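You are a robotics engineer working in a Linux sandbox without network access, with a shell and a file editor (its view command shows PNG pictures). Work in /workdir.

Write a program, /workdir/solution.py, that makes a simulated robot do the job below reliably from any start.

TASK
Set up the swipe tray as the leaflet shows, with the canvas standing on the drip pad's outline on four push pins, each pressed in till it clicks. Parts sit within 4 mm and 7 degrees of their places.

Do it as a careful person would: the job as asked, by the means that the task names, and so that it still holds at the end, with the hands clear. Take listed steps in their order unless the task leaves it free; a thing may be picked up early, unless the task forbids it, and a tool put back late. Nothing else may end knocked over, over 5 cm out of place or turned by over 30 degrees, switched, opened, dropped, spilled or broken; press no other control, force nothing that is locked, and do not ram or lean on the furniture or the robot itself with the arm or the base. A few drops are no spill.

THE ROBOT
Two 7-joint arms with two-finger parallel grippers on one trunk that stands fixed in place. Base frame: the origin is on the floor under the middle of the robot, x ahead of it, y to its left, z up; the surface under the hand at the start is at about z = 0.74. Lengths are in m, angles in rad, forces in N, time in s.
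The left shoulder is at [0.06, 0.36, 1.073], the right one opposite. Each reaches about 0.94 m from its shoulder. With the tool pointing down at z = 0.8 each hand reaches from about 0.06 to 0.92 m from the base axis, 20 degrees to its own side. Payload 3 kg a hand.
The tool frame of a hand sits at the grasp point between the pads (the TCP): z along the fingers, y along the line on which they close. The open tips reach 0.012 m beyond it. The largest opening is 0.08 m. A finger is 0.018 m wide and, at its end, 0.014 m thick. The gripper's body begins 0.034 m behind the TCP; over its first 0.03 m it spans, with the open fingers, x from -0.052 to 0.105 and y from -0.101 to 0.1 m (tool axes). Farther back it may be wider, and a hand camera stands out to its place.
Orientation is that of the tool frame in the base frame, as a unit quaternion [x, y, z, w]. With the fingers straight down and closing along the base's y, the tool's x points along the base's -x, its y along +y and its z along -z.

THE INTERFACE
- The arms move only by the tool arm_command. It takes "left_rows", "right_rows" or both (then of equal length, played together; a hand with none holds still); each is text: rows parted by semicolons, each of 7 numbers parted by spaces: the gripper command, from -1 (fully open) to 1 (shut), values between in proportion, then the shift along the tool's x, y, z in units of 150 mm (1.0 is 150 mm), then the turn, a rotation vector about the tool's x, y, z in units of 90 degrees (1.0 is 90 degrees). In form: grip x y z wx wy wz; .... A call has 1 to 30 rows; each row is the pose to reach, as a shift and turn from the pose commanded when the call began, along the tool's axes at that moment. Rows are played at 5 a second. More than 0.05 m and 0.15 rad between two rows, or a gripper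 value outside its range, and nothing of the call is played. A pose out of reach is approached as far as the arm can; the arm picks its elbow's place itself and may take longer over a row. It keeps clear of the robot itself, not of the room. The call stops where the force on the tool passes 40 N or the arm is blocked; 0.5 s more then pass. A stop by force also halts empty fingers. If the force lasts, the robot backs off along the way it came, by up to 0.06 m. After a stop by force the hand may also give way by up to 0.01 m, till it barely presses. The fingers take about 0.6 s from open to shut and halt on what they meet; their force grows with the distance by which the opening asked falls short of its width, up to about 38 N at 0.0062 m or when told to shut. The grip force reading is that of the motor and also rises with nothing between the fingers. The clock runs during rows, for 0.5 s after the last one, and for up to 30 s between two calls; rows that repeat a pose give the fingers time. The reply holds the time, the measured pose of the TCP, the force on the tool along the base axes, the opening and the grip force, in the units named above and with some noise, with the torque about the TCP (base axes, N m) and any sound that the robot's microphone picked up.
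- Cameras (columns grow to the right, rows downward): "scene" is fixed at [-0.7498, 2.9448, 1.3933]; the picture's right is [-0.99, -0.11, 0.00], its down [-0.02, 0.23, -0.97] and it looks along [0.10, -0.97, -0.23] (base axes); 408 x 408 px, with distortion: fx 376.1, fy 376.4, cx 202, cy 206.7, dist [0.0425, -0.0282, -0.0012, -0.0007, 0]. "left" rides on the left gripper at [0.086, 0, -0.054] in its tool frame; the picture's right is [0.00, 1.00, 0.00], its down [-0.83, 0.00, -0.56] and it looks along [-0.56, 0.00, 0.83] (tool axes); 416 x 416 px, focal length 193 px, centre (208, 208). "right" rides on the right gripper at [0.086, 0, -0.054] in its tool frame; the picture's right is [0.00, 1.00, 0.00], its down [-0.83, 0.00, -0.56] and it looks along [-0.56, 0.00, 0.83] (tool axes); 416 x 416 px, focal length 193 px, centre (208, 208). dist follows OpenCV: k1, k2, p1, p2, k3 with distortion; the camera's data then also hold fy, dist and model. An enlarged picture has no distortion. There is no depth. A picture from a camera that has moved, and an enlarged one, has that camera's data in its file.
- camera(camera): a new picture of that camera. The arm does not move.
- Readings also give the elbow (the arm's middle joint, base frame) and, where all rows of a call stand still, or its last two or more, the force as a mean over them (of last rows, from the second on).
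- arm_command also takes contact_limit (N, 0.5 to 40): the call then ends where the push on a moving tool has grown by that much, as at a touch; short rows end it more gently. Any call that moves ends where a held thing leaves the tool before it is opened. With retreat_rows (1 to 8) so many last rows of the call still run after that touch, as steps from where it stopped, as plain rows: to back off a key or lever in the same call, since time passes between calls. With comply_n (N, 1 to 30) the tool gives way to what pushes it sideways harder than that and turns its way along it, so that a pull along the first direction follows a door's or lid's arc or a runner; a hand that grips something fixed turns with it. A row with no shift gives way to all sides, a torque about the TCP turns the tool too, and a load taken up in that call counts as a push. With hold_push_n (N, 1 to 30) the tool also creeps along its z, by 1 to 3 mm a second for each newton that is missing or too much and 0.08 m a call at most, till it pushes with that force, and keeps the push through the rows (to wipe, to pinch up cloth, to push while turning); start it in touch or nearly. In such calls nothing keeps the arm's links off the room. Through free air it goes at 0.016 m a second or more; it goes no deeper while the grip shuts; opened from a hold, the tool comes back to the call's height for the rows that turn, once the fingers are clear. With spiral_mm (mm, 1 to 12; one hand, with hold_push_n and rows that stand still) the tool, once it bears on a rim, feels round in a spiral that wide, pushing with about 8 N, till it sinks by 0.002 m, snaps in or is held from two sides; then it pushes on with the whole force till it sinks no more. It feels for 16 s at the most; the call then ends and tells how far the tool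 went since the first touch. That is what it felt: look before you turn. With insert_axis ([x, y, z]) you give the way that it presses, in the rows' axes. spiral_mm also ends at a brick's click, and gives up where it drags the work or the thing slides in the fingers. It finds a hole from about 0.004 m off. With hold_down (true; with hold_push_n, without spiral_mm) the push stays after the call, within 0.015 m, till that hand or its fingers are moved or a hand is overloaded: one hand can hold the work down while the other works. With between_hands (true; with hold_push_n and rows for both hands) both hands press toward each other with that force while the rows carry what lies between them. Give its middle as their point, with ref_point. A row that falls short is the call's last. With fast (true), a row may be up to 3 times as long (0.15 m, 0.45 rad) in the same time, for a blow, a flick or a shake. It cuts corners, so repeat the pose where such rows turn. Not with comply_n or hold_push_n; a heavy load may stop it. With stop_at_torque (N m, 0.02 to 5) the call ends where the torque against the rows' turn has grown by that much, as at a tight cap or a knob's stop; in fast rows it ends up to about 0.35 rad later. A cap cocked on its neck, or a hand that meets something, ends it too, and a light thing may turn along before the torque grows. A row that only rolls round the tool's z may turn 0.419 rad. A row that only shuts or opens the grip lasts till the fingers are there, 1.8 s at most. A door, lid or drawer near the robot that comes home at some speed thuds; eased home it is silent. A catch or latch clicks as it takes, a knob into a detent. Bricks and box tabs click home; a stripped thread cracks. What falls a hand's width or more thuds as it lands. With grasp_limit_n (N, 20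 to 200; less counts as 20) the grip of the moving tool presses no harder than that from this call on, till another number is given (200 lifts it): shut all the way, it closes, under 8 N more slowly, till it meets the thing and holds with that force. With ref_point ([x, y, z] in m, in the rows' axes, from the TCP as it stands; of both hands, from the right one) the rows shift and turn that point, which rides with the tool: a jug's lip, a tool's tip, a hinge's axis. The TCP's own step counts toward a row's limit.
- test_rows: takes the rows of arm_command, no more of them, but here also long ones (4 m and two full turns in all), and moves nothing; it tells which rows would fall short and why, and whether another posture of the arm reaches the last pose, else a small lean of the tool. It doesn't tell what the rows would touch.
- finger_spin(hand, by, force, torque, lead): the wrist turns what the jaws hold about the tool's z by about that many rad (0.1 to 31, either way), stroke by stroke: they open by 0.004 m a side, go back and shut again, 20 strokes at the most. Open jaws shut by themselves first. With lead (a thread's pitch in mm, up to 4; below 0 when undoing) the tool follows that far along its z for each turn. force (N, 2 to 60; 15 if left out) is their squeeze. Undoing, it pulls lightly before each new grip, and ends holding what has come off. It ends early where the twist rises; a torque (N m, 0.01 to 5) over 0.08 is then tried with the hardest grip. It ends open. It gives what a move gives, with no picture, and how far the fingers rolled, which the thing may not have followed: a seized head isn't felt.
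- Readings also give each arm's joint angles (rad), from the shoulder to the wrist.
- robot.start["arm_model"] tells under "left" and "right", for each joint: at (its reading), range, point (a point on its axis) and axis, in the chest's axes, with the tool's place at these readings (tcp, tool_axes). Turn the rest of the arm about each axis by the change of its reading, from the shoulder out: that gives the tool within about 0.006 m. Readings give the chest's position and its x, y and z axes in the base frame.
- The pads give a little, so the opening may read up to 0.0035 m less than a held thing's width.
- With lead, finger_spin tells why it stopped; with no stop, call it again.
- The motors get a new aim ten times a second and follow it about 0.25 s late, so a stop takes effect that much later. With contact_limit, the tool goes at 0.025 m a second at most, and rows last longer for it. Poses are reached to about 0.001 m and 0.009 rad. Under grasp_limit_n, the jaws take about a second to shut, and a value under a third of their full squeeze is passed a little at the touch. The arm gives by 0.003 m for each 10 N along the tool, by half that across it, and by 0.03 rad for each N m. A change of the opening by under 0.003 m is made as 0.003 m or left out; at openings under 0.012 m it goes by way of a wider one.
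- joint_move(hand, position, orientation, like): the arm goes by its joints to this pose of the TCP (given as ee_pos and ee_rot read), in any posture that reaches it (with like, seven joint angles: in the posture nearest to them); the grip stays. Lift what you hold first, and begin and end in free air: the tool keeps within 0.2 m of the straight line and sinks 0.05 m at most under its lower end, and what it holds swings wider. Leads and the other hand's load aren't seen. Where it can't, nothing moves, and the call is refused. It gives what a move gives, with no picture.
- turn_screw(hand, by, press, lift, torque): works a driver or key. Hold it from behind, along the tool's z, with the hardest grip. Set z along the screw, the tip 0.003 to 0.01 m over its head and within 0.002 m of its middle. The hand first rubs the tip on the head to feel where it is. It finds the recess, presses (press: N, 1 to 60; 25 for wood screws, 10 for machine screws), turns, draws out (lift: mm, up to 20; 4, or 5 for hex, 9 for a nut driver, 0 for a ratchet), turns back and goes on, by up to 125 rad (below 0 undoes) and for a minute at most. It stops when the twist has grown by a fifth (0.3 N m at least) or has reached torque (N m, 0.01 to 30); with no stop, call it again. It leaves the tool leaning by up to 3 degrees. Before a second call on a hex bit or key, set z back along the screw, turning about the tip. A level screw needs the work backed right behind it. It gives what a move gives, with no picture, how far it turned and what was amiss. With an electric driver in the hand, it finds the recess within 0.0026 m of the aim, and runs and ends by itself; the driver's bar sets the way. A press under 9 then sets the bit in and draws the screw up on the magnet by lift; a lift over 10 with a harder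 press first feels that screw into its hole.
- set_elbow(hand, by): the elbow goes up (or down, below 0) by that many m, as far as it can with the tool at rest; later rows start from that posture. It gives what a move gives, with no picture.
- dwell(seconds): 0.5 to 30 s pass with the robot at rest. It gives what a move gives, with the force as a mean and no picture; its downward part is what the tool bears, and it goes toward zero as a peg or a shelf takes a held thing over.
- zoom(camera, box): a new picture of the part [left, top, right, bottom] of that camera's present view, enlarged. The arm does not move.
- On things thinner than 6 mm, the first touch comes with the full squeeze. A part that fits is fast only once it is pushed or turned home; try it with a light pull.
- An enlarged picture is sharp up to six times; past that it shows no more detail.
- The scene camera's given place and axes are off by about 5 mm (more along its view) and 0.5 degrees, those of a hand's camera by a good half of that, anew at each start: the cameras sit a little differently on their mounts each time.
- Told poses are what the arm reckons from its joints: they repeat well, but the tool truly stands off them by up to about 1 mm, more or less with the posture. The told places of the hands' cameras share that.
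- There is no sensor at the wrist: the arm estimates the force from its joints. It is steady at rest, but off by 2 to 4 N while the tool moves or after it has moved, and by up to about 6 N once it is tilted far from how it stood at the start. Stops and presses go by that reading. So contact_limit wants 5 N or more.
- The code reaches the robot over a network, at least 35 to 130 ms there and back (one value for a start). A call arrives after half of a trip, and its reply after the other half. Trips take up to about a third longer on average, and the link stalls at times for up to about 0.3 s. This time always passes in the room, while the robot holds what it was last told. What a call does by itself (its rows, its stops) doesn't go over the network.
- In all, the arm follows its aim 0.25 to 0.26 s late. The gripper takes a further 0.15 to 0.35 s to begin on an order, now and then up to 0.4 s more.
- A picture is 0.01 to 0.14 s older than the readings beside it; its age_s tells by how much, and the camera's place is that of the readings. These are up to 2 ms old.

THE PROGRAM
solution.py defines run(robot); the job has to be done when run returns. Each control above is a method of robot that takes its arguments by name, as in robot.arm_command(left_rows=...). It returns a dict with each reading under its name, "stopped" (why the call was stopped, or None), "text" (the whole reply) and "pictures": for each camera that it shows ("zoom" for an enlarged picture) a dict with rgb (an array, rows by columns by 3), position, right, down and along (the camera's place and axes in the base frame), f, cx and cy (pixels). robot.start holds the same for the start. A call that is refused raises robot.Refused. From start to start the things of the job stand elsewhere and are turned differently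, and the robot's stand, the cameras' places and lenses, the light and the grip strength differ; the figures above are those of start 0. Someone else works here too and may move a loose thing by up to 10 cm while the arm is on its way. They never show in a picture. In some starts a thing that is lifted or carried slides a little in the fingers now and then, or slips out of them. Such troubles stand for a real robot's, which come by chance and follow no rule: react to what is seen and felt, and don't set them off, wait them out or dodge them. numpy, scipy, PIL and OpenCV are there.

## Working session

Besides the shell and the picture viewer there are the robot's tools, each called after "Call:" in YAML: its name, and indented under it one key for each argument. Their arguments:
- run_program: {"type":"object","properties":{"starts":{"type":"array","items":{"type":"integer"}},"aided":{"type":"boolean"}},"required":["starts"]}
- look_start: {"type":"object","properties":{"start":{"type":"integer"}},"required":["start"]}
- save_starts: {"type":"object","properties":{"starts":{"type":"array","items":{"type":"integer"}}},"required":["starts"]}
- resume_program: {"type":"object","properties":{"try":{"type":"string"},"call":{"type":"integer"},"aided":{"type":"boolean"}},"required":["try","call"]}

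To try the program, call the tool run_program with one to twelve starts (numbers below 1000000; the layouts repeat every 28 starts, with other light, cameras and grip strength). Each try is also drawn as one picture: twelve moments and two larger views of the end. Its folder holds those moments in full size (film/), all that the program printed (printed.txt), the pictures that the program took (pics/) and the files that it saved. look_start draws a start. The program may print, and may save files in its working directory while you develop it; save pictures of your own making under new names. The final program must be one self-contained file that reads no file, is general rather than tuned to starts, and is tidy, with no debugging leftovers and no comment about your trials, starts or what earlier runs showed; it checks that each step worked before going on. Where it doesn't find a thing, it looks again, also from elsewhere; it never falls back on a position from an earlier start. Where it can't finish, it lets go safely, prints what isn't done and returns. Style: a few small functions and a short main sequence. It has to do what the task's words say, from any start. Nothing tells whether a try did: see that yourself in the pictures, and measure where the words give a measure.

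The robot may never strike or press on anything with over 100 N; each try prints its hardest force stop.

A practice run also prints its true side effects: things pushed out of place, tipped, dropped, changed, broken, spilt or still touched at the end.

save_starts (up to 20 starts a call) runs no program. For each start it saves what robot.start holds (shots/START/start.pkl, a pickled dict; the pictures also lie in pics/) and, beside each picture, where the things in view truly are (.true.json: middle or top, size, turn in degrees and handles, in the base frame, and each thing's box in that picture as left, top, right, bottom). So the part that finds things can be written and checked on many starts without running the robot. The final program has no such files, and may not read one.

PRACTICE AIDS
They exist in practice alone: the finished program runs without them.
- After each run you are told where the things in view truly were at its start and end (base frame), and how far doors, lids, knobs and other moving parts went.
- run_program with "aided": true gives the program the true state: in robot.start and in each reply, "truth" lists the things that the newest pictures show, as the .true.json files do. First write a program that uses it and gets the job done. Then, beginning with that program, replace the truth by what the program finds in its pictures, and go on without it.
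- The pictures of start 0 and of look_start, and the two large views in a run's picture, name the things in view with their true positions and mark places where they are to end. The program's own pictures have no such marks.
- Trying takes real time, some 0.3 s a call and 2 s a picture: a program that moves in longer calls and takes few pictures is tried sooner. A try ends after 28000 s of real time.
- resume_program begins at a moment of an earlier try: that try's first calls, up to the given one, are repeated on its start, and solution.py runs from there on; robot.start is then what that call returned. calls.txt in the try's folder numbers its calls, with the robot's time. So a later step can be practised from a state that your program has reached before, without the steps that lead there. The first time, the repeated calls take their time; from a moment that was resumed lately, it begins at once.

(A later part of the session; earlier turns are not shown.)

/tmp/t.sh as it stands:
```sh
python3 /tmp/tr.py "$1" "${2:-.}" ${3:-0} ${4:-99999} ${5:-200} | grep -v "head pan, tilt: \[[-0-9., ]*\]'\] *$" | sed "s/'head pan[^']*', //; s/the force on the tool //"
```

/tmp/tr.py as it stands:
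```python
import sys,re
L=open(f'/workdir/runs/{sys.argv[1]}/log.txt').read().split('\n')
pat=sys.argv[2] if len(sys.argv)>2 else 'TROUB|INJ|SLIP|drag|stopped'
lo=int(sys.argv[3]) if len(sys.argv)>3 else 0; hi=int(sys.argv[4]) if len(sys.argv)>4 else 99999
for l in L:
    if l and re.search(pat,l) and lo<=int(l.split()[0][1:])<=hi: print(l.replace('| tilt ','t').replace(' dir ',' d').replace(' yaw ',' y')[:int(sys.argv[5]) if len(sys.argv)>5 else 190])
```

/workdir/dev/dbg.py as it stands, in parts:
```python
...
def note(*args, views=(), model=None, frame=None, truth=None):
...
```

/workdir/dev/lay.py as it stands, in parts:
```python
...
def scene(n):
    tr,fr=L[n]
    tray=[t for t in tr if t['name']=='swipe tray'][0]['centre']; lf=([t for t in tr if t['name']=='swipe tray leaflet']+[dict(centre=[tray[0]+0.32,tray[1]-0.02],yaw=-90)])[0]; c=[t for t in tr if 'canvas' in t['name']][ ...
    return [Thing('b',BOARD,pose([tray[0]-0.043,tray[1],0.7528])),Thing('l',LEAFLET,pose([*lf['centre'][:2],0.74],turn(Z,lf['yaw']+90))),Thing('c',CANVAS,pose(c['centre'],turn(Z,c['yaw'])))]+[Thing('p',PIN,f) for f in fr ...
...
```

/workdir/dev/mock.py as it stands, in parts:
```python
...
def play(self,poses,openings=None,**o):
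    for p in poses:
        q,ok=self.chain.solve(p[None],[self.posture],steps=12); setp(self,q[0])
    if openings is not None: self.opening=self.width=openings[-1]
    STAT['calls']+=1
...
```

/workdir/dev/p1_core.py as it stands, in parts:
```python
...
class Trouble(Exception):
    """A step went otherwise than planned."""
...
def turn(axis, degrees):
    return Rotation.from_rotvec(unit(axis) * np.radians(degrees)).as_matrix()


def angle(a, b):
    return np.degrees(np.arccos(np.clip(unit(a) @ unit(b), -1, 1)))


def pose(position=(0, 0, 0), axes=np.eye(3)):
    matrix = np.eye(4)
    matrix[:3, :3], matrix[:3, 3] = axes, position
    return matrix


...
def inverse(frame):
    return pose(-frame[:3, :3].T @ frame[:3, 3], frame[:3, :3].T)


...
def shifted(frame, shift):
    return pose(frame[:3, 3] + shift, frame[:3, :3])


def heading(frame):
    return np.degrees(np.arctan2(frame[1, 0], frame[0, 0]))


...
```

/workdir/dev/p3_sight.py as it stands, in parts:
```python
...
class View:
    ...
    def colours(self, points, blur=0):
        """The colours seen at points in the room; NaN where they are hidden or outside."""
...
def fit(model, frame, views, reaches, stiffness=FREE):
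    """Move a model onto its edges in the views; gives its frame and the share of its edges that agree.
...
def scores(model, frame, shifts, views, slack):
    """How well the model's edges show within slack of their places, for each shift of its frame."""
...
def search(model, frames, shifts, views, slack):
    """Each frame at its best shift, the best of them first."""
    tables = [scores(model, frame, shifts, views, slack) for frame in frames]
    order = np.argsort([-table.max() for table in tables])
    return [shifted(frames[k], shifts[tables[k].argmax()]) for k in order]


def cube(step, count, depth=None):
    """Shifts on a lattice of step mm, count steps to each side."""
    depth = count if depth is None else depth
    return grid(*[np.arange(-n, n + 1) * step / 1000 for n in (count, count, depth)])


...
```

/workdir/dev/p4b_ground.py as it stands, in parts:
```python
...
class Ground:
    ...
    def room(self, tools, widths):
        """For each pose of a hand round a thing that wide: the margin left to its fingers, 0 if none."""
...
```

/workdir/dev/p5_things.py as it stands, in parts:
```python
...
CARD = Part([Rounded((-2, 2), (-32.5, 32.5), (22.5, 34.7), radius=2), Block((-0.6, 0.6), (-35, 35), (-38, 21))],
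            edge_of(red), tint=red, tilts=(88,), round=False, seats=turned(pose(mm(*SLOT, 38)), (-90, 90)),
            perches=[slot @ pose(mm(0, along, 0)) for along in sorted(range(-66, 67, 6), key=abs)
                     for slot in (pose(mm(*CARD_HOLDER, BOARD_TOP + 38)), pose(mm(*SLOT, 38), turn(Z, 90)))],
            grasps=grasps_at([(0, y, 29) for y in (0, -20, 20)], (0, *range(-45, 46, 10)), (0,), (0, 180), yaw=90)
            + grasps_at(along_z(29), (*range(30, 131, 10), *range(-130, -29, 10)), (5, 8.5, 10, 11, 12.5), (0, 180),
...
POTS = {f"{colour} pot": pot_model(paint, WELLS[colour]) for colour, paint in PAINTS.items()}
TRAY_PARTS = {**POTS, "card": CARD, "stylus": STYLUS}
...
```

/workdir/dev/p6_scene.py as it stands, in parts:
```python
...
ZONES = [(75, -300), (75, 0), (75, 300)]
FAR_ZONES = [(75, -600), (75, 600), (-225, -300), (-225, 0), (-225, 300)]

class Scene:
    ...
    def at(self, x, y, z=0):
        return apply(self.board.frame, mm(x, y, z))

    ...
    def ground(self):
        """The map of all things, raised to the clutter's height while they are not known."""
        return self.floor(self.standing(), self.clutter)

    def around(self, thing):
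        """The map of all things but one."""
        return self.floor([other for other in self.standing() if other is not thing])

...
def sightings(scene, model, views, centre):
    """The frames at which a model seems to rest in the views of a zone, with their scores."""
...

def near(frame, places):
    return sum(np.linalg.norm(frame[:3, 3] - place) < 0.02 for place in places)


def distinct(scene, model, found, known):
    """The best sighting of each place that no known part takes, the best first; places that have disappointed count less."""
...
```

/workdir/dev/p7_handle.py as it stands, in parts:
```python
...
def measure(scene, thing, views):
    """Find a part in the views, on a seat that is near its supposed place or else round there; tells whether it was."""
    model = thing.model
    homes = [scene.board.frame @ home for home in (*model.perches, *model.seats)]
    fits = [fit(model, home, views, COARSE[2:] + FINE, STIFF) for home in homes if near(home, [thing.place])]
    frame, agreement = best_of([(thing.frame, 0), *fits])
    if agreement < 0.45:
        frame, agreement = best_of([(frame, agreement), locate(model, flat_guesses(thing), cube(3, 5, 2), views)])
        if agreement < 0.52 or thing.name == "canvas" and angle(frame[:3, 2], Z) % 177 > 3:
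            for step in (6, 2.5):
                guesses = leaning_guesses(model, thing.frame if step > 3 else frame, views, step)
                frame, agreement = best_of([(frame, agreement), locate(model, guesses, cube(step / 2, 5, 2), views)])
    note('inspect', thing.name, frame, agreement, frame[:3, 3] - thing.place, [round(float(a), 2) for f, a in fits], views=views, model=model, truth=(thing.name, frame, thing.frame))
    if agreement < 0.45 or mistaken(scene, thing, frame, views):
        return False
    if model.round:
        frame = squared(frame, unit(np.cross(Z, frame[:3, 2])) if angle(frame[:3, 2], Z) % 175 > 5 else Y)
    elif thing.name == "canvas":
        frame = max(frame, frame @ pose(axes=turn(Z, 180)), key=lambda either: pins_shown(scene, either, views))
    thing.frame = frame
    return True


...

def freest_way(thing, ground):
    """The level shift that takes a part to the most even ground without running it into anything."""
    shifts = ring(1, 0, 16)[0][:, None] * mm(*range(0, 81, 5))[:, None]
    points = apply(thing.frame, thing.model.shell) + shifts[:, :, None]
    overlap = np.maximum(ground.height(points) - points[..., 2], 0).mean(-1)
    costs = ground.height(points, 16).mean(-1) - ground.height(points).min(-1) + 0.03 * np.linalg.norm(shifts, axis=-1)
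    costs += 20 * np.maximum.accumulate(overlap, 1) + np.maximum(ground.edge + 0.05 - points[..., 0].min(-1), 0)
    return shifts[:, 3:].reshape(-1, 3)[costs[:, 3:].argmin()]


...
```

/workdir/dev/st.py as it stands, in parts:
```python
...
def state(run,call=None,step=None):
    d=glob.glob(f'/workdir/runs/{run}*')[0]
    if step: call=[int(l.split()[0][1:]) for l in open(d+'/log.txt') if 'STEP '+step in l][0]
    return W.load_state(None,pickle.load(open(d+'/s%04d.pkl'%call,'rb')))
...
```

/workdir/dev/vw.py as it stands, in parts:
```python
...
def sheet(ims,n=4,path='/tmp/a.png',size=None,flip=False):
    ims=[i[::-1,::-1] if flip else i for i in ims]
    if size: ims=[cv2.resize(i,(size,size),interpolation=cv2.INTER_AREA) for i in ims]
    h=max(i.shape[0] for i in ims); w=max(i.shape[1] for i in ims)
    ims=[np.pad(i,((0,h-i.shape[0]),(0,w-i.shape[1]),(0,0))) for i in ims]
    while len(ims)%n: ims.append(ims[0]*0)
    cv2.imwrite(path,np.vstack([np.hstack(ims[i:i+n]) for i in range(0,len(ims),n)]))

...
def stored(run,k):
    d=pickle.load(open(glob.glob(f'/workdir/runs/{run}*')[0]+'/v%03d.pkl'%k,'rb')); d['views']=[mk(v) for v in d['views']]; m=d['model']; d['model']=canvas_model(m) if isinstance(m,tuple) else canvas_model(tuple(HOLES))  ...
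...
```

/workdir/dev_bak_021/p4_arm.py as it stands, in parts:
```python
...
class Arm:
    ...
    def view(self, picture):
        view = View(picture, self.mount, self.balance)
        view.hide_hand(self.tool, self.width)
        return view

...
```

```bash
cd /workdir && /tmp/t.sh 031_start22 'TROUB|found|inspect|gripp|confirm|STEP' 402 880 175 | head -60
```

```text
c403 TROUBLE injected drop let_fall:2100 < play:2107 < carry:759 < deliver:1621 < lay_off:1681 < advance:1703 < install:1713 < put_in:1926 < persist:2083 
c436 found white pot 2 [508.7 -47.3 773.7 t80.0 d180.0 y180.0] 0.6841 
c440 inspect white pot [491.4 -36.5 784.5 t99.0 d132.5 y-136.8] 0.2788 [-17.3, 10.8, 10.8] [] ERR [-229.6, -127.5, 4.5] [-212.3, -138.3, -6.3] tilt 53/99.0/80.0 #88
c440 found white pot 2 [605.6 189.1 773.7 t80.0 d160.0 y160.0] 0.657 
c444 inspect white pot [576.1 211.8 793.7 t32.5 d172.7 y106.1] 0.282 [-29.5, 22.8, 19.9] [] ERR [-144.9, 120.8, 13.7] [-115.4, 98.1, -6.3] tilt 53/32.5/80.0 #89
c444 found white pot 2 [584.3 -54.5 773.7 t80.0 d-40.0 y-40.0] 0.6546 
c448 inspect white pot [596.0 -69.6 791.7 t54.9 d53.1 y-37.2] 0.2625 [11.7, -15.1, 18.0] [] ERR [-125.0, -160.6, 11.7] [-136.7, -145.5, -6.3] tilt 53/54.9/80.0 #90
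c448 found white pot 2 [515.6 185.5 773.7 t80.0 d180.0 y180.0] 0.638 
c452 inspect white pot [515.3 183.9 782.0 t66.8 d-179.9 y-99.2] 0.4297 [-0.3, -1.6, 8.2] [] ERR [-205.7, 92.9, 2.0] [-205.4, 94.5, -6.3] tilt 53/66.8/80.0 #91
c458 found white pot 3 [605.9 -58.1 773.7 t80.0 d-160.0 y-160.0] 0.6444 
c463 inspect white pot [599.0 -57.1 781.4 t82.2 d90.6 y93.0] 0.4105 [-7.0, 1.1, 7.7] [] ERR [-122.0, -148.1, 1.4] [-115.1, -149.1, -6.3] tilt 53/82.2/80.0 #93
c463 found white pot 3 [630.8 189.1 773.7 t80.0 d-100.0 y-100.0] 0.6353 
c468 inspect white pot [620.1 207.2 809.1 t53.2 d-89.2 y-86.6] 0.4115 [-10.7, 18.2, 35.4] [] ERR [-100.9, 116.2, 29.1] [-90.2, 98.1, -6.3] tilt 53/53.2/80.0 #94
c468 found white pot 3 [576.8 189.1 773.7 t80.0 d160.0 y160.0] 0.6251 
c472 inspect white pot [571.3 204.4 770.1 t53.2 d146.0 y-107.9] 0.3371 [-5.5, 15.3, -3.6] [] ERR [-149.7, 113.4, -9.9] [-144.2, 98.1, -6.3] tilt 53/53.2/80.0 #95
c472 found white pot 3 [562.7 -58.1 773.7 t80.0 d60.0 y60.0] 0.6199 
c477 inspect white pot [537.6 -67.8 796.1 t136.7 d129.5 y-161.4] 0.2983 [-25.1, -9.7, 22.4] [] ERR [-183.4, -158.8, 16.1] [-158.3, -149.1, -6.3] tilt 53/136.7/80.0 #96
c481 found white pot 4 [519.4 -20.9 813.4 t80.0 d180.0 y180.0] 0.6177 
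c486 inspect white pot [510.2 -23.6 781.9 t77.0 d-179.8 y-89.8] 0.4961 [-9.2, -2.7, -31.5] [] ERR [-210.8, -114.6, 1.9] [-201.6, -111.9, 33.4] tilt 53/77.0/80.0 #98
c486 STEP put_in white pot 1 404.6 
c490 inspect white pot [523.2 -19.0 773.3 t85.7 d-89.2 y-6.6] 0.38 [13.0, 4.6, -8.6] [] ERR [-197.8, -110.0, -6.7] [-210.8, -114.6, 1.9] tilt 53/85.7/77.0 #99
c490 TROUBLE the white pot is not where it was inspect:1414 < install:1710 < put_in:1926 < persist:2083 
c518 found white pot 2 [519.1 162.7 813.0 t80.0 d180.0 y180.0] 0.619 
c522 inspect white pot [531.9 148.6 812.5 t88.2 d90.2 y84.9] 0.5339 [12.8, -14.1, -0.5] [] ERR [-189.1, 57.6, 32.5] [-201.9, 71.7, 33.0] tilt 53/88.2/80.0 #105
c522 STEP put_in white pot 2 459.7 
c526 inspect white pot [519.4 150.1 816.3 t91.4 d90.2 y-86.5] 0.428 [-12.5, 1.5, 3.7] [] ERR [-201.6, 59.1, 36.3] [-189.1, 57.6, 32.5] tilt 53/91.4/88.2 #106
c526 TROUBLE the white pot is not where it was inspect:1414 < install:1710 < put_in:1926 < persist:2083 
c554 found white pot 2 [544.0 188.9 773.6 t80.0 d40.0 y40.0] 0.6331 
c558 inspect white pot [560.2 197.3 778.3 t85.3 d-89.8 y-62.1] 0.4779 [16.2, 8.4, 4.6] [] ERR [-160.8, 106.3, -1.7] [-177.0, 97.9, -6.4] tilt 53/85.3/80.0 #112
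c565 found copper pot 0 [591.6 -184.3 770.8 t0.0 d0.0 y0.0] 0.9162 
c571 found teal pot 0 [793.4 -391.9 760.8 t80.0 d-100.0 y-100.0] 0.7959 
c571 found navy pot 0 [707.0 -319.9 770.8 t0.0 d0.0 y0.0] 0.8991 
c571 found umber pot 0 [624.0 -274.3 770.8 t0.0 d0.0 y0.0] 0.9098 
c577 found yellow pot 0 [484.8 -309.3 770.8 t0.0 d0.0 y0.0] 0.9503 
c577 found card 0 [767.7 -199.6 786.3 t0.0 d-96.6 y0.1] 0.9834 
c577 found stylus 0 [765.8 -295.6 813.3 t0.0 d-96.6 y0.1] 0.6229 
c577 STEP put_in white pot 3 543.9 
c582 inspect white pot [576.5 199.9 784.2 t83.0 d-89.8 y-153.6] 0.4968 [16.3, 2.6, 6.0] [] ERR [-144.5, 108.9, 4.2] [-160.8, 106.3, -1.7] tilt 53/83.0/85.3 #116
c587 confirm [576.1 199.5 784.2 t83.0 d-90.9 y-90.9] 0.1805 [-0.4, -0.4, -0.0] #117
c587 TROUBLE something has been moved confirm:1427 < pick:1550 < advance:1702 < install:1713 < put_in:1926 < persist:2083 
c617 found white pot 2 [543.9 189.0 773.3 t80.0 d40.0 y40.0] 0.6429 
c621 inspect white pot [555.0 200.5 765.2 t72.2 d-89.8 y-122.3] 0.3971 [11.0, 11.5, -8.1] [] ERR [-166.0, 109.5, -14.8] [-177.1, 98.0, -6.7] tilt 53/72.2/80.0 #123
c621 found white pot 2 [519.1 -21.0 812.9 t80.0 d180.0 y180.0] 0.6226 
c625 inspect white pot [519.1 -25.8 803.1 t72.5 d-179.8 y145.7] 0.4344 [0.0, -4.8, -9.8] [] ERR [-201.9, -116.8, 23.1] [-201.9, -112.0, 32.9] tilt 53/72.5/80.0 #124
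c625 found white pot 2 [522.3 167.4 812.9 t80.0 d180.0 y180.0] 0.6182 
c629 inspect white pot [519.9 148.4 799.9 t70.3 d-179.9 y127.4] 0.3802 [-2.5, -19.0, -12.9] [] ERR [-201.1, 57.4, 19.9] [-198.7, 76.4, 32.9] tilt 53/70.3/80.0 #125
c629 found white pot 2 [626.7 153.0 812.2 t80.0 d0.0 y0.0] 0.6084 
c633 inspect white pot [633.5 149.5 792.2 t72.0 d0.2 y-53.7] 0.4298 [6.7, -3.5, -20.0] [] ERR [-87.5, 58.5, 12.2] [-94.3, 62.0, 32.2] tilt 53/72.0/80.0 #126
c640 found white pot 3 [638.3 -58.2 773.3 t80.0 d100.0 y100.0] 0.6285 
c644 inspect white pot [645.2 -65.9 788.5 t52.9 d121.2 y51.9] 0.2612 [6.9, -7.6, 15.2] [] ERR [-75.8, -156.9, 8.5] [-82.7, -149.2, -6.7] tilt 53/52.9/80.0 #128
c644 found white pot 3 [627.5 -22.2 812.3 t80.0 d0.0 y0.0] 0.6163 
c649 inspect white pot [651.3 -6.4 813.6 t94.2 d0.4 y132.9] 0.3967 [23.7, 15.9, 1.4] [] ERR [-69.7, -97.4, 33.6] [-93.5, -113.2, 32.3] tilt 53/94.2/80.0 #129
c649 found white pot 3 [720.6 215.5 773.5 t0.0 d-101.2 y0.1] 0.6063 
c653 inspect white pot [729.9 216.2 770.8 t163.0 d170.0 y-178.5] 0.4281 [9.3, 0.7, -2.8] [0.15] ERR [8.9, 125.2, -9.2] [-0.4, 124.5, -6.5] tilt 53/163.0/0.0 #130
c653 found white pot 3 [504.5 168.6 773.3 t80.0 d-160.0 y-160.0] 0.5968 
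c657 inspect white pot [532.8 200.9 806.4 t60.9 d-179.8 y110.6] 0.482 [28.3, 32.4, 33.1] [] ERR [-188.2, 109.9, 26.4] [-216.5, 77.6, -6.7] tilt 53/60.9/80.0 #131
c657 STEP put_in white pot 4 761.6 
c661 inspect white pot [541.4 208.1 816.5 t58.8 d-179.7 y-125.9] 0.4475 [8.6, 7.1, 10.1] [] ERR [-179.6, 117.1, 36.5] [-188.2, 109.9, 26.4] tilt 53/58.8/60.9 #132
c661 TROUBLE the white pot is not where it was inspect:1414 < install:1710 < put_in:1926 < persist:2083 
c689 found white pot 2 [504.5 168.6 773.6 t80.0 d80.0 y80.0] 0.5936 
```

```bash
cd /workdir && /tmp/t.sh 031_start22 'survey' 402 490 100; cat > /tmp/w3.py <<'E'
from dev.st import *
run='031_start22'; scene=state(run,486); scene.loose=[t for t in scene.loose if t.name!='white pot']
import re
ks=[int(l.split('#')[-1]) for l in open(f'runs/{run}/log.txt') if 'survey' in l and 402<int(l.split()[0][1:])<490]
m=POTS['white pot']; ims=[]
for k in ks:
    d=stored(run,k); zone=eval(d['args'][1])
    if zone==(75,0):
        f=sightings(scene,m,d['views'],scene.at(*zone))
        nearf=[(s,fr) for fr,s in f if np.linalg.norm(fr[:2,3]-[.721,.091])<0.025]
        for s,fr in sorted(nearf,key=lambda e:-e[0])[:3]: print(k,round(float(s),3),fr[:3,3],angle(fr[:3,2],Z))
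        print([ (np.round(fr[:2,3]*1000).tolist(),round(float(s),2)) for fr,s in distinct(scene,m,f,[])[:12]])
        for v in d['views']:
            im=bgr(v); im[v.free==0]//=2; ims.append(cv2.resize(im[::-1,::-1],None,fx=1.25,fy=1.25))
sheet(ims[:6],3)
E
python3 - < /tmp/w3.py
```

```text
c422 survey (75, 0) [577.6 65.4 752.3 t0.0 d-88.3 y0.0] #85
c429 survey (75, -300) [577.6 65.4 752.3 t0.0 d-88.3 y0.0] #86
c436 survey (75, 300) [577.6 65.4 752.3 t0.0 d-88.3 y0.0] #87
c458 survey (75, 0) [577.6 65.4 752.3 t0.0 d-88.3 y0.0] #92
c481 survey (75, -600) [577.6 65.4 752.3 t0.0 d-88.3 y0.0] #97
85 0.542 [0.7246 0.0907 0.7737] 80.0
85 0.533 [0.7246 0.0943 0.7737] 80.0
85 0.522 [0.7282 0.0943 0.7737] 80.0
[([519.0, -21.0], 0.62), ([509.0, 159.0], 0.62), ([725.0, 91.0], 0.54), ([519.0, 94.0], 0.54), ([721.0, 216.0], 0.54), ([512.0, 58.0], 0.54), ([519.0, 22.0], 0.53), ([501.0, 170.0], 0.53), ([591.0, -111.0], 0.5), ([620.0, 166.0], 0.5), ([519.0, 217.0], 0.5), ([509.0, -50.0], 0.5)]
92 0.558 [0.7246 0.0943 0.7737] 80.0
92 0.549 [0.721  0.0907 0.7737] 80.0
92 0.548 [0.7246 0.0907 0.7737] 80.0
[([721.0, 216.0], 0.56), ([725.0, 94.0], 0.56), ([519.0, 217.0], 0.53), ([498.0, -25.0], 0.53), ([509.0, 166.0], 0.53), ([494.0, 159.0], 0.53), ([635.0, 166.0], 0.52), ([581.0, -115.0], 0.52), ([552.0, 181.0], 0.5), ([566.0, 166.0], 0.5), ([512.0, 1.0], 0.49), ([501.0, 69.0], 0.48)]
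```

View /tmp/a.png

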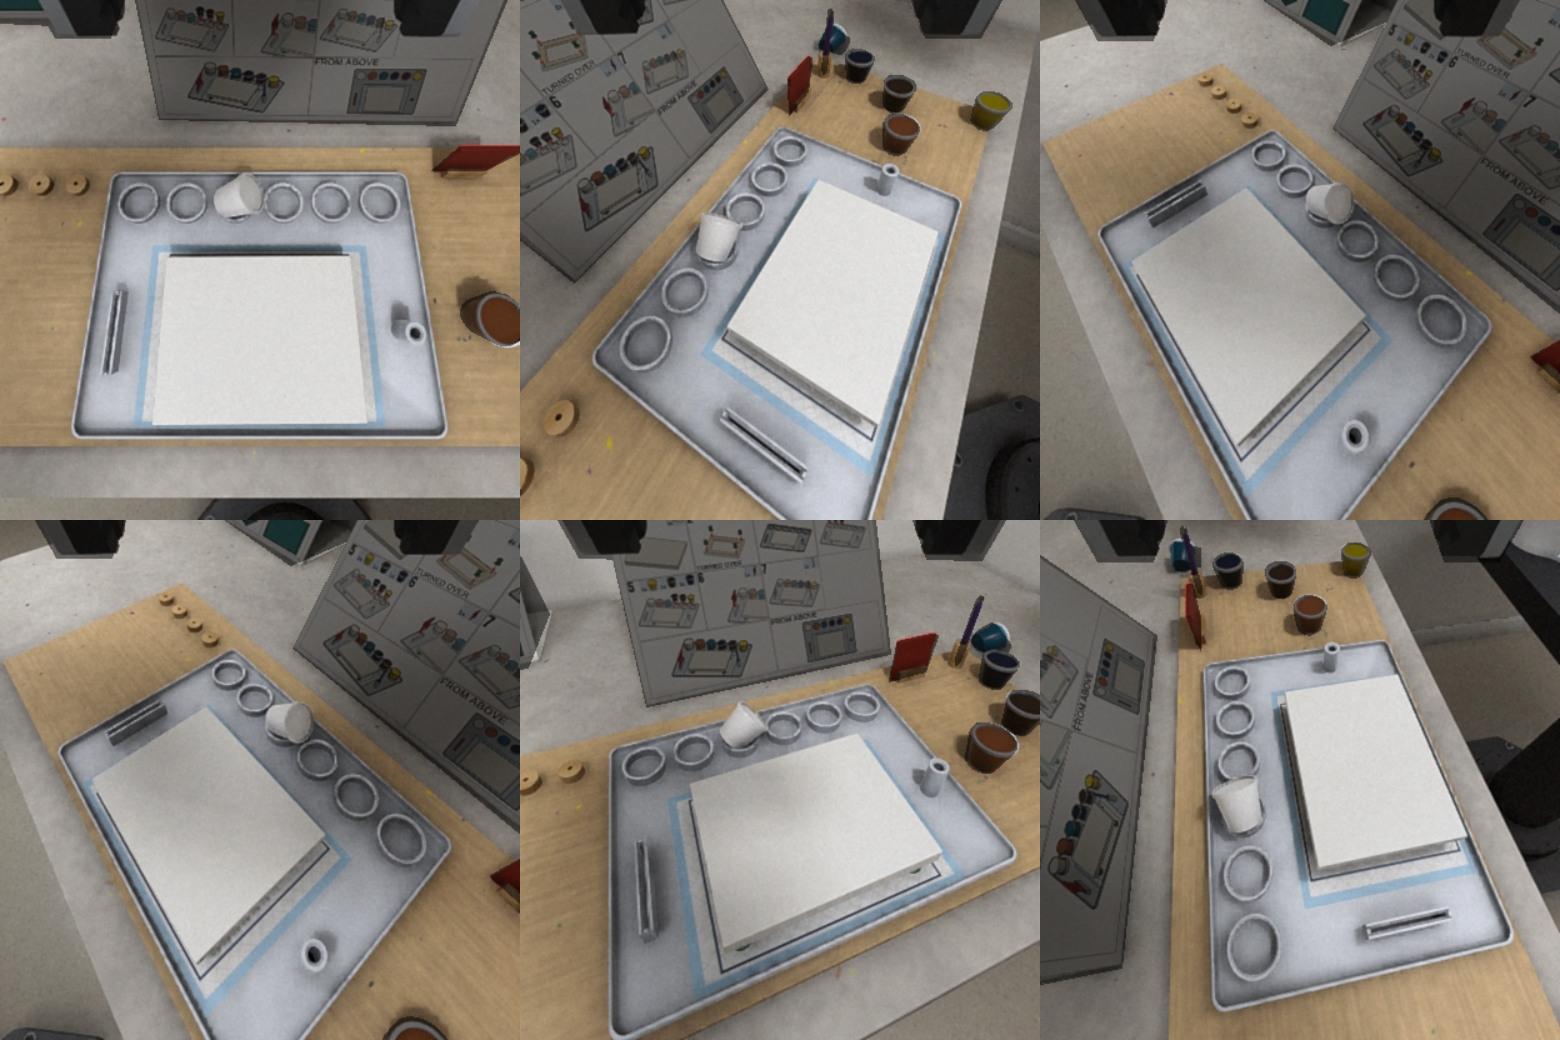

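```bash
cd /workdir && cat > /tmp/w4.py <<'E'
import glob,re,numpy as np,collections
D=collections.defaultdict(lambda:[[],[]])
for f in glob.glob('runs/02[4-9]*/log.txt')+glob.glob('runs/03*/log.txt'):
    for l in open(f):
        m=re.search(r'inspect (.+?) \[.*?\] ([\d.e-]+) \[.*?\] \[(.*?)\] ERR \[(.*?)\]',l)
        if m:
            e=np.linalg.norm(eval(m[4])); a=float(m[2]); seat=bool(m[3]) and abs(max(eval('['+m[3]+']'))-a)<0.011
            k=m[1] if m[1] in('white pot','pin','card','stylus','canvas') else 'pot'
            if e<4: D[k+('/seat' if seat else '')][0].append(a)
            elif e>12: D[k+('/seat' if seat else '')][1].append(a)
for k,(t,f) in sorted(D.items()):
    print(k,len(t),np.round(np.percentile(t,[0,2,10,50]),2) if t else '', '| false',len(f),np.round(np.percentile(f,[50,90,100]),2) if f else '')
E
python3 /tmp/w4.py; /tmp/t.sh 031_start26 'inspect|TROUB|down|over ' 555 580 170;  /tmp/t.sh 031_start26 'inspect|TROUB|down|over ' 815 860 170
```

```text
canvas 376 [0.57 0.6  0.65 0.69] | false 78 [0.61 0.74 0.75]
card 81 [0.49 0.51 0.54 0.59] | false 9 [0.54 0.58 0.59]
card/seat 27 [0.46 0.46 0.51 0.62] | false 0 
pin 388 [0.55 0.59 0.63 0.71] | false 0 
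pin/seat 4 [0.59 0.59 0.59 0.61] | false 0 
pot 131 [0.46 0.52 0.56 0.73] | false 3 [0.4  0.43 0.44]
pot/seat 88 [0.45 0.47 0.61 0.7 ] | false 0 
stylus 41 [0.54 0.55 0.61 0.71] | false 0 
stylus/seat 24 [0.47 0.48 0.5  0.56] | false 0 
white pot 43 [0.45 0.46 0.54 0.62] | false 50 [0.38 0.48 0.73]
white pot/seat 18 [0.45 0.47 0.54 0.63] | false 0 
c562 over [622.9 113.8 774.4 t0.0 d135.0 y-134.7] [625.0 115.4 824.9 t140.1 d-134.1 y44.9] 8 
c564 down [0.0, 0.0, 0.0] [0.3, -0.1, 15.5] [-1.1, -0.3, -0.4] 
c567 down [2.5, 0.0, 0.0] [2.0, 0.2, 17.4] [0.0, -1.5, 0.0] 
c570 down [-2.5, 0.0, 0.0] [-3.1, 0.0, 3.4] [-0.2, -0.1, 0.1] 
c576 inspect white pot [622.0 113.5 774.2 t3.7 d-174.8 y-114.9] 0.4459 [2.2, -0.3, -3.7] [0.41] ERR [2.0, -0.5, -0.8] [-0.2, -0.2, 2.8] tilt 0/3.7/0.2 #112
c576 TROUBLE the white pot is not where it was inspect:1414 < install:1710 < put_in:1926 < persist:2083 
c817 over [623.1 -66.3 773.9 t0.0 d132.5 y-59.7] [622.8 -66.9 820.0 t179.3 d-29.9 y120.3] 8 
c819 down [0.0, 0.0, 0.0] [-0.2, -0.7, 2.3] [-0.2, -1.3, -0.6] 
c825 inspect navy pot [622.8 -65.6 773.6 t0.9 d131.3 y-0.1] 0.4713 [0.0, 1.4, -2.6] [0.47] ERR [1.8, -0.6, -1.4] [1.8, -2.0, 1.2] tilt 0/0.9/0.4 #157
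c830 inspect umber pot [467.0 -479.6 755.0 t143.2 d138.6 y108.0] 0.3956 [-42.8, 18.0, -6.2] [] ERR [-0.0, 11.4, -7.0] [42.7, -6.6, -0.8] tilt 80/143.2/80.0 #158
c830 TROUBLE the umber pot is not where it was inspect:1414 < install:1710 < put_in:1926 < persist:2083 
c850 inspect umber pot [468.0 -491.2 759.7 t79.0 d-108.3 y-130.1] 0.5499 [-6.7, 2.1, -1.0] [] ERR [1.0, -0.2, -2.3] [7.6, -2.3, -1.2] tilt 80/79.0/80.0 #162
```

```bash
cd /workdir && for s in 22 23 24 25 26 27; do /tmp/t.sh 031_start$s 'cal ' 0 100 150; done; cat > /tmp/w5.py <<'E'
import glob,re,numpy as np,collections,sys
for f in sorted(sum([glob.glob(f'runs/{a}*/log.txt') for a in sys.argv[1:]],[])):
    D=collections.defaultdict(list)
    for l in open(f):
        m=re.search(r'inspect (.+?) \[.*?\] ([\d.e-]+) \[.*?\] \[(.*?)\] ERR \[(.*?)\]',l)
        if m and np.linalg.norm(eval(m[4]))<5: D[m[1].split()[-1]].append([*eval(m[4]),float(m[2])])
    print(f[5:16],*['%s %s±%.1f a%.2f'%(k,np.round(np.mean(v,0)[:3],1),np.std(v,0)[:3].max(),np.median(v,0)[3]) for k,v in D.items() if k in('pin','pot','canvas')],sep='  ')
E
python3 /tmp/w5.py 025 026 031
```

```text
c15 cal [0.3, -2.2, -2.1, -6.1, 3.8, -3.8] [576.9 65.0 753.3 t0.0 d-44.3 y0.2] 0.2281 #3
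c24 cal [1.9, -1.0, -3.0, -4.5, 5.2, 5.4] [576.7 65.4 753.2 t0.0 d-56.4 y0.0] 0.1777 #4
c14 cal [-1.0, -2.1, -0.4, 0.7, 6.2, -10.2] [377.5 65.1 753.1 t0.0 d-112.4 y0.3] 0.1172 #3
c25 cal [-1.0, -2.5, 2.2, -2.1, 3.1, 2.1] [377.1 65.3 753.2 t0.0 d-130.3 y-0.2] 0.1767 #4
c16 cal [1.1, -1.3, 3.5, -6.3, 4.9, 4.8] [527.0 -84.5 753.6 t0.0 d69.8 y0.2] 0.2167 #3
c25 cal [1.7, 1.6, -0.9, 0.9, 0.6, 0.3] [526.3 -85.4 752.7 t0.0 d60.7 y-0.0] 0.06328 #4
c14 cal [2.0, 0.3, 7.7, 2.3, 6.9, -7.0] [477.3 -35.0 752.8 t0.0 d-163.1 y0.3] 0.0831 #3
c23 cal [3.0, -0.8, 3.2, -4.0, -0.7, -6.7] [477.4 -35.2 752.7 t0.0 d-142.6 y0.1] 0.1804 #4
c13 cal [-1.7, 0.6, 2.6, -7.6, 1.0, 4.8] [477.3 -35.0 753.1 t0.0 d85.7 y-0.1] 0.1726 #3
c22 cal [-1.5, -0.8, 4.0, -3.0, -2.1, -0.2] [479.6 -35.9 751.9 t0.0 d171.3 y-0.1] 0.1445 #4
c15 cal [-0.5, 0.3, -0.1, 0.5, 8.8, -2.3] [476.9 -85.3 753.8 t0.0 d57.8 y0.4] 0.1975 #3
c24 cal [1.9, -0.3, -0.3, -1.5, -8.6, 5.0] [476.6 -85.7 752.7 t0.0 d77.8 y-0.3] 0.09115 #4
025_start0/  canvas [-0.9 -0.8  0.1]±0.7 a0.71  pin [-0.1 -0.9  0.1]±0.4 a0.71  pot [ 0.2 -0.3  0.1]±0.6 a0.69
025_start1/  canvas [0.4 0.3 0. ]±0.5 a0.69  pin [-0.5  0.9  0.6]±0.3 a0.65
025_start2/  canvas [ 0.6 -0.1  0.6]±0.3 a0.72  pin [ 0.4 -0.   0.1]±0.3 a0.68
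025_start5/  canvas [ 0.5 -1.  -0.5]±0.0 a0.67
025_start6/  canvas [ 1.  -0.  -0.6]±0.3 a0.68  pin [ 0.5  0.3 -1.2]±0.3 a0.70
025_start7/  canvas [-0.5 -0.6  0.2]±0.5 a0.72  pin [-0.1 -0.4  0.3]±0.4 a0.67  pot [-0.3 -0.4 -0.2]±0.5 a0.70
026_start1/  canvas [0.2 0.3 0.7]±0.4 a0.67  pin [-0.2  0.8  0.4]±0.3 a0.66  pot [0.6 0.8 0.4]±0.6 a0.70
026_start2/  canvas [ 0.3 -0.2 -0.3]±1.1 a0.70  pin [ 0.2 -0.1  0. ]±0.4 a0.70  pot [-0.1  0.1 -0.1]±0.4 a0.71
026_start5/  canvas [-0.   0.  -0.8]±0.8 a0.70  pin [ 0.1 -0.  -0.2]±0.5 a0.66  pot [ 0.2 -0.2 -0.4]±0.6 a0.72
026_start6/  canvas [ 0.5 -0.  -1. ]±0.6 a0.71  pin [ 0.3 -0.  -1.3]±0.4 a0.70  pot [ 0.6  0.6 -0.9]±0.7 a0.72
026_start8/  canvas [ 0.2 -0.2  0.6]±0.8 a0.68  pin [0.3 0.2 0.8]±0.5 a0.67  pot [0.6 0.2 0.4]±0.3 a0.74
026_start9/  canvas [ 0.4 -0.4 -0. ]±0.2 a0.61  pin [ 0.4 -0.  -0.4]±0.4 a0.73
031_start22  canvas [ 0.2 -0.  -0.2]±0.9 a0.69  pin [0.2 0.  0.1]±0.3 a0.70  pot [-0.1  0.5  0.8]±0.0 a0.75
031_start23  pot [ 0.1  0.1 -0.1]±0.5 a0.66  canvas [ 0.5 -0.1  0. ]±0.7 a0.69  pin [ 0.5  0.  -0. ]±0.3 a0.73
031_start24  pin [-0.1  0.1  0.1]±0.2 a0.66  pot [-0.5  0.2 -0. ]±0.7 a0.70  canvas [-0.4 -0.1  0.4]±0.5 a0.69
031_start25  pot [ 0.1 -0.3 -0.3]±0.6 a0.72  canvas [ 0.1 -0.1 -0.8]±0.9 a0.73  pin [ 0.1 -0.3 -0.7]±0.4 a0.69
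031_start26  pot [ 0.9 -0.5 -0.6]±0.8 a0.65  canvas [ 0.2 -0.2  0. ]±0.7 a0.71  pin [ 0.   0.1 -0.4]±0.4 a0.72
031_start27  pin [-0.2 -0.2  0.3]±0.6 a0.64  pot [-0.   0.  -0.1]±0.8 a0.71  canvas [ 0.  -0.6  0.1]±0.9 a0.70
```

```bash
cd /workdir && /tmp/t.sh 031_start24 . 718 793 260 | grep -v "plan " | cut -c1-260 | head -50; grep -c REFUSED runs/03*/log.txt runs/026*/log.txt | tr '\n' ' '
```

```text
c718 TROUBLE injected drop let_fall:2100 < play:2107 < carry:759 < deliver:1621 < lay_off:1681 < advance:1703 < install:1713 < put_in:1926 < persist:2083 
c724 board [527.3 -84.7 749.9 t0.0 d51.2 y0.2] 0.8833 0.8833 [-1.4, 1.1, 0.0] #134
c729 board anew [528.6 -85.7 749.6 t0.0 d51.5 y0.1] 0.7705 [1.3, -1.0, -0.3] #135
c735 survey (75, -150) [528.6 -85.7 749.6 t0.0 d51.5 y0.1] #136
c741 survey (75, -300) [528.6 -85.7 749.6 t0.0 d51.5 y0.1] #137
c748 survey (75, 0) [528.6 -85.7 749.6 t0.0 d51.5 y0.1] #138
c754 survey (75, 300) [528.6 -85.7 749.6 t0.0 d51.5 y0.1] #139
c761 survey (75, -150) [528.6 -85.7 749.6 t0.0 d51.5 y0.1] #140
c765 survey (75, -600) [528.6 -85.7 749.6 t0.0 d51.5 y0.1] #141
c772 survey (75, 600) [528.6 -85.7 749.6 t0.0 d51.5 y0.1] #142
c779 survey (-225, -300) [528.6 -85.7 749.6 t0.0 d51.5 y0.1] #143
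c785    REFUSED joint_move it found no way there; nothing moved 
c787    REFUSED joint_move it found no way there; nothing moved 
c788    REFUSED joint_move it found no way there; nothing moved 
c790    REFUSED joint_move it found no way there; nothing moved 
c792 TROUBLE the left hand was held up reach:772 < swing:640 < swing:2115 < swing:643 < swing:2115 < swing:643 < swing:2115 < travel:719 < go:691 < glance:1141 < zone_views:1264 < seek:1280 < survey:1297 < regroup:1951 < persist:2080 
runs/030_start10/log.txt:0 runs/030_start17/log.txt:0 runs/030_start18/log.txt:0 runs/030_start19/log.txt:0 runs/030_start20/log.txt:0 runs/030_start21/log.txt:0 runs/031_start22/log.txt:0 runs/031_start23/log.txt:0 runs/031_start24/log.txt:20 runs/031_start25/log.txt:0 runs/031_start26/log.txt:0 runs/031_start27/log.txt:0 runs/026_start1/log.txt:3 runs/026_start2/log.txt:0 runs/026_start5/log.txt:0 runs/026_start6/log.txt:1 runs/026_start8/log.txt:0 runs/026_start9/log.txt:0 
```

```bash
cd /workdir && python3 - <<'E'
from dev.ed import *
rep('p6_scene.py','''FAR_ZONES = [(75, -600), (75, 600), (-225, -300), (-225, 0), (-225, 300)]''','''FAR_ZONES = [(75, -600), (75, 600)]''')
rep('p6_scene.py','''def near(frame, places):''','''def odd_sightings(scene, model, views, place):
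    """The frames at which a part that was lost at a place seems to lean on other things, with their scores."""
    spots = cube(5, 20, 6) + np.r_[place[:2], scene.at(0, 0, 30)[2]]
    tints = np.nan_to_num(np.fmin.reduce([model.tint(view.colours(spots, 1.5)) for view in views]))
    tints = ndimage.gaussian_filter(tints.reshape(41, 41, 13), model.radius / 0.02).ravel()
    spots = spots[np.argsort(-tints * np.exp(-np.sum((spots - place)[:, :2] ** 2, 1) / 0.1 ** 2))[:600]]
    frames = [pose(spots[0], axes) for axes in Rotation.random(200 if model.round else 900, 0).as_matrix()]
    frames = [fit(model, frame, views, (8, 6, 4, 3))[0] for frame in search(model, frames, spots - spots[0], views, 0.005)[:12]]
    return [(frame, scores(model, frame, cube(1.5, 1), views, 0.003).max()) for frame in frames]


def near(frame, places):''')
E
cat > /tmp/w6.py <<'E'
from dev.st import *
ims=[]
for run,call,k,name,place in [('031_start22',486,85,'white pot',(.719,.115,.8)),('031_start24',None,136,'card',(.699,-.203,.84))]:
    scene=state(run,call) if call else state(run,step='put_in card'); m=TRAY_PARTS[name]; d=stored(run,k); t0=time.time()
    f=sorted(odd_sightings(scene,m,d['views'],np.array(place)),key=lambda e:-e[1])
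    print(run,time.time()-t0)
    for fr,s in f[:6]: print('  ',round(float(s),3),np.round(fr[:3,3]*1000),round(angle(fr[:3,2],Z)),round(heading(fr)))
    ims+=[big(v,m,f[0][0],4,200)[::-1,::-1] for v in d['views']]
sheet(ims,3)
E
python3 - < /tmp/w6.py
```

```text
031_start22 5.373304843902588
   0.89 [722.  92. 780.] 55 62
   0.883 [722.  92. 780.] 57 43
   0.878 [722.  92. 781.] 57 -159
   0.876 [722.  92. 781.] 57 81
   0.848 [724.  93. 773.] 134 153
   0.829 [733.  90. 761.] 21 -85
031_start24 12.442326784133911
   0.632 [ 706. -192.  782.] 152 179
   0.614 [ 702. -188.  778.] 23 0
   0.593 [ 704. -186.  787.] 44 -180
   0.548 [ 705. -194.  773.] 21 -2
   0.538 [ 698. -199.  797.] 91 176
   0.527 [ 693. -197.  805.] 92 -4
```

View /tmp/a.png

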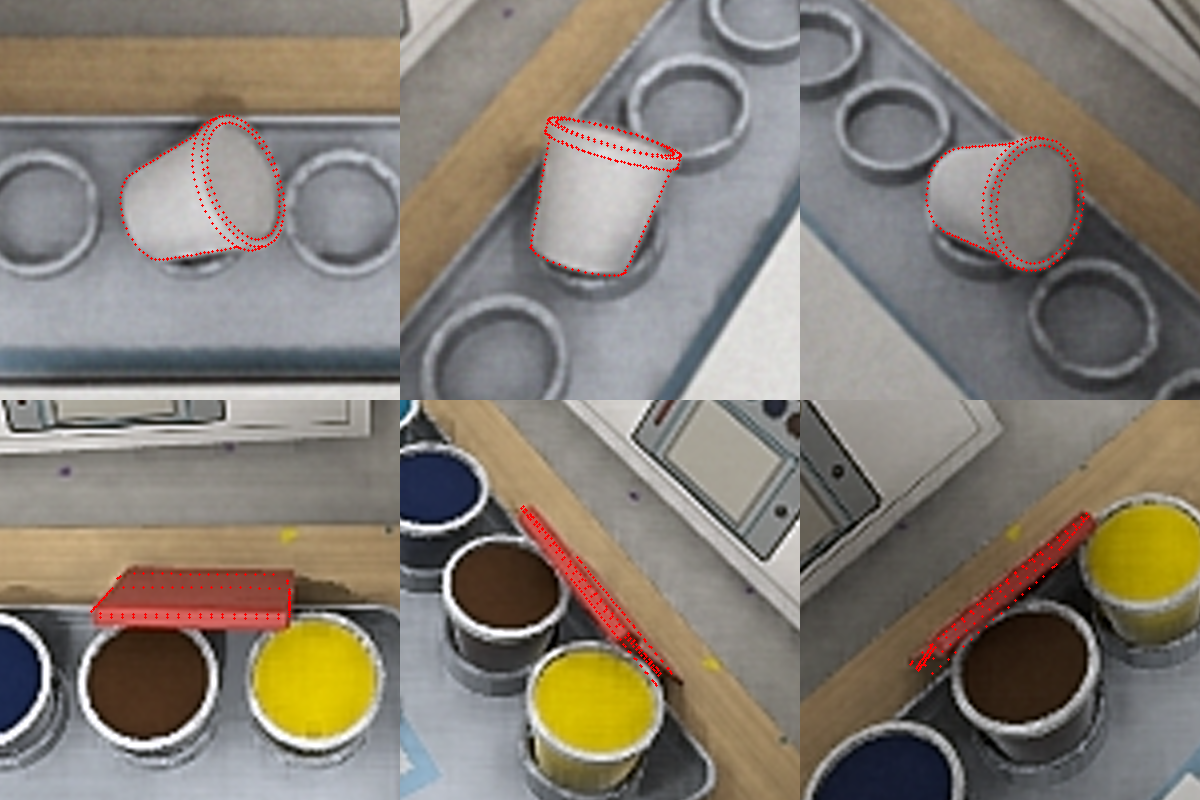

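```bash
cd /workdir && for s in 23 24 25 27; do echo $s; /tmp/t.sh 031_start$s 'inspect card' | sed -E 's/inspect card //; s/\[[-0-9., ]*\] \[[-0-9., ]*\] ERR/ERR/; s/(ERR \[[^]]*\]) \[[^]]*\]/\1/' | head -12; done; python3 - <<'E'
from dev.st import *
import re
ims=[]
for run,c in [('031_start24',(660,672)),('031_start25',(766,772)),('031_start26',(1150,1160))]:
    k=[int(l.split('#')[-1]) for l in open(f'runs/{run}/log.txt') if 'inspect card' in l and c[0]<=int(l.split()[0][1:])<=c[1]][0]
    d=stored(run,k); print(run,k); ims+=[big(v,CARD,d['frame'],2,260)[::-1,::-1] for v in d['views']]
sheet([ims[i] for i in (0,2,4,1,3,5)],3)
E
```

```text
23
c608 [568.4 -199.6 785.4 t1.0 d-9.7 y1.1] 0.4885 ERR [1.4, 0.4, -1.6] tilt 3/1.0/0.0 #116
c638 [461.1 -69.3 783.4 t45.4 d47.3 y39.9] 0.6187 ERR [0.1, 0.7, 0.4] tilt 45/45.4/88.0 #121
c669 [377.2 257.0 775.3 t89.9 d179.5 y-91.8] 0.4934 ERR [1.2, -1.0, 9.3] tilt 110/89.9/88.0 #126
c703 [376.0 258.5 765.6 t106.6 d89.6 y-90.4] 0.6983 ERR [-0.0, 0.5, -0.4] tilt 110/106.6/88.0 #132
c729 [379.4 223.5 788.7 t0.1 d-137.6 y-89.4] 0.5477 ERR [2.4, -0.5, -2.3] tilt 0/0.1/0.1 #136
24
c623 [717.2 -350.1 786.0 t1.4 d-7.0 y0.2] 0.5907 ERR [0.2, -0.1, -1.0] tilt 3/1.4/0.0 #120
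c653 [781.2 -352.7 750.6 t96.2 d-92.6 y92.5] 0.488 ERR [-2.8, -0.7, 2.6] tilt 81/96.2/88.0 #125
c665 [806.5 -348.9 733.2 t89.4 d-87.3 y-0.2] 0.6091 ERR [3.5, 1.1, -9.8] tilt 87/89.4/96.2 #126
c677 [821.6 -350.7 734.3 t87.8 d-87.9 y-9.8] 0.5102 ERR [2.6, -0.7, -8.7] tilt 87/87.8/89.4 #127
c689 [834.3 -351.9 737.3 t86.8 d-88.2 y-22.0] 0.4264 ERR [1.3, -1.9, -5.7] tilt 87/86.8/87.8 #128
c709 [831.1 -350.6 742.4 t87.9 d-177.3 y-166.6] 0.7079 ERR [-1.9, -0.6, -0.6] tilt 87/87.9/88.0 #132
25
c592 [668.5 -299.9 786.4 t0.6 d-10.4 y0.7] 0.5525 ERR [1.5, 0.1, -0.6] tilt 3/0.6/0.0 #116
c623 [636.6 -268.4 763.9 t74.5 d22.4 y-4.6] 0.6966 ERR [-0.4, -0.4, -0.1] tilt 75/74.5/88.0 #121
c634 [618.1 -276.6 760.0 t108.7 d-154.0 y0.4] 0.5353 ERR [-14.9, -7.6, -5.0] tilt 75/108.7/74.5 #122
c645 [614.6 -279.1 760.9 t104.1 d-154.6 y-11.6] 0.5628 ERR [-14.4, -7.1, -4.1] tilt 76/104.1/108.7 #123
c656 [614.2 -280.0 761.1 t104.0 d-153.6 y-11.5] 0.5915 ERR [-14.8, -8.0, -3.9] tilt 77/104.0/104.1 #124
c667 [614.1 -280.2 761.1 t104.0 d-153.6 y-11.6] 0.5809 ERR [-14.9, -8.2, -3.9] tilt 77/104.0/104.0 #125
c678 [614.4 -281.5 762.2 t104.6 d-151.7 y-10.0] 0.5667 ERR [-13.6, -8.5, -2.8] tilt 77/104.6/104.0 #126
c707 [626.8 -273.2 765.6 t85.7 d27.6 y-52.5] 0.7011 ERR [-0.2, -0.2, 0.6] tilt 87/85.7/88.0 #130
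c718 [625.5 -273.1 764.3 t86.5 d28.1 y-53.5] 0.6358 ERR [1.5, -0.1, -0.7] tilt 87/86.5/85.7 #131
c729 [616.4 -278.7 763.0 t76.6 d30.8 y1.2] 0.6968 ERR [0.4, -0.7, -0.0] tilt 77/76.6/86.5 #132
c740 [606.3 -287.0 752.1 t85.4 d27.3 y18.6] 0.6832 ERR [0.3, 0.0, 0.1] tilt 87/85.4/76.6 #133
c752 [592.8 -292.7 752.3 t84.9 d27.4 y15.7] 0.6519 ERR [-0.2, -0.7, 0.3] tilt 87/84.9/85.4 #134
27
c683 [667.1 -350.7 786.0 t1.8 d-3.5 y-0.4] 0.567 ERR [0.1, -0.7, -1.0] tilt 3/1.8/0.0 #133
c714 [697.8 -351.9 758.9 t67.5 d178.5 y179.4] 0.5109 ERR [-0.2, 0.1, -0.1] tilt 114/67.5/88.0 #138
c745 [532.0 -385.7 752.1 t85.0 d-0.3 y-6.9] 0.6248 ERR [-0.0, 0.3, 0.1] tilt 87/85.0/88.0 #143
c785 [464.8 -121.5 797.0 t85.9 d-44.8 y-38.7] 0.6959 ERR [-0.2, -1.5, 0.0] tilt 87/85.9/88.0 #149
c804 [477.4 214.6 752.8 t86.2 d30.2 y32.0] 0.647 ERR [0.4, 0.6, 0.8] tilt 87/86.2/68.2 #153
c829 [477.4 72.7 792.1 t0.1 d58.3 y-89.9] 0.6008 ERR [-0.6, 0.7, 1.1] tilt 0/0.1/0.2 #157
c853 [477.8 72.6 792.8 t0.5 d-46.8 y90.3] 0.5524 ERR [-0.2, 0.6, 1.8] tilt 0/0.5/0.0 #162
c872 [477.9 71.4 792.5 t1.7 d-79.2 y-89.9] 0.5595 ERR [-0.1, -0.6, 1.5] tilt 1/1.7/0.1 #166
c891 [478.6 72.0 789.2 t0.7 d-99.6 y-89.8] 0.4562 ERR [-0.4, -1.0, -1.8] tilt 1/0.7/0.1 #170
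031_start24 126
031_start25 138Traceback (most recent call last):
  File "<stdin>", line 5, in <module>
IndexError: list index out of range
```

```bash
cd /workdir && python3 - <<'E'
from dev.ed import *
# 1
sub('p7_handle.py','    if model.round:\n        work_loose(arm)','def freest_way','''    if model.round and thing.tilt < 10:
        work_loose(arm, scene.around(thing))


def work_loose(arm, ground):
    """Lift an upright part a little; as long as it sticks, twist it to and fro, as far as there is room."""
    slack = min(arm.force[2], 2)
    for _ in range(10):
        arm.play([shifted(arm.tool, 0.004 * Z)] * 2)
        note('lifted', arm.force / 1000, slack)
        if arm.force[2] > slack - 7:
            return
        tools = np.array([arm.held.frame @ pose(axes=turn(Z, by)) @ inverse(arm.hold)
                          for by in 30 * np.sin(np.linspace(0, 2 * np.pi, 25))])
        blocked = ground.room(tools, np.full(len(tools), arm.width)) == 0
        arm.play(list(tools[np.cumsum(blocked) % len(tools) == 0]) + [arm.tool])
    arm.held = None
    raise Trouble("a part is stuck")


''')
E
sed -n '/^def work_loose/,/^def freest/p' dev/p7_handle.py >/dev/null; grep -n "zones" dev/*.py | cut -c1-170
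```

```text
dev/dbg.py:52:                 plain={k: getattr(scene, k) for k in ('pinned', 'unclicked', 'empty', 'spurned', 'awkward', 'zones', 'clutter', 'touched')},
dev/p6_scene.py:19:        self.zones = {"canvas": ZONES[2], "pin": ZONES[2], **dict.fromkeys(TRAY_PARTS, ZONES[0])}
dev/p6_scene.py:36:                self.zones[thing.name] = (75 if x > -50 else -50, 150 * round(y / 150))
dev/p6_scene.py:269:    likely, found, things = scene.zones[name], [], []
```

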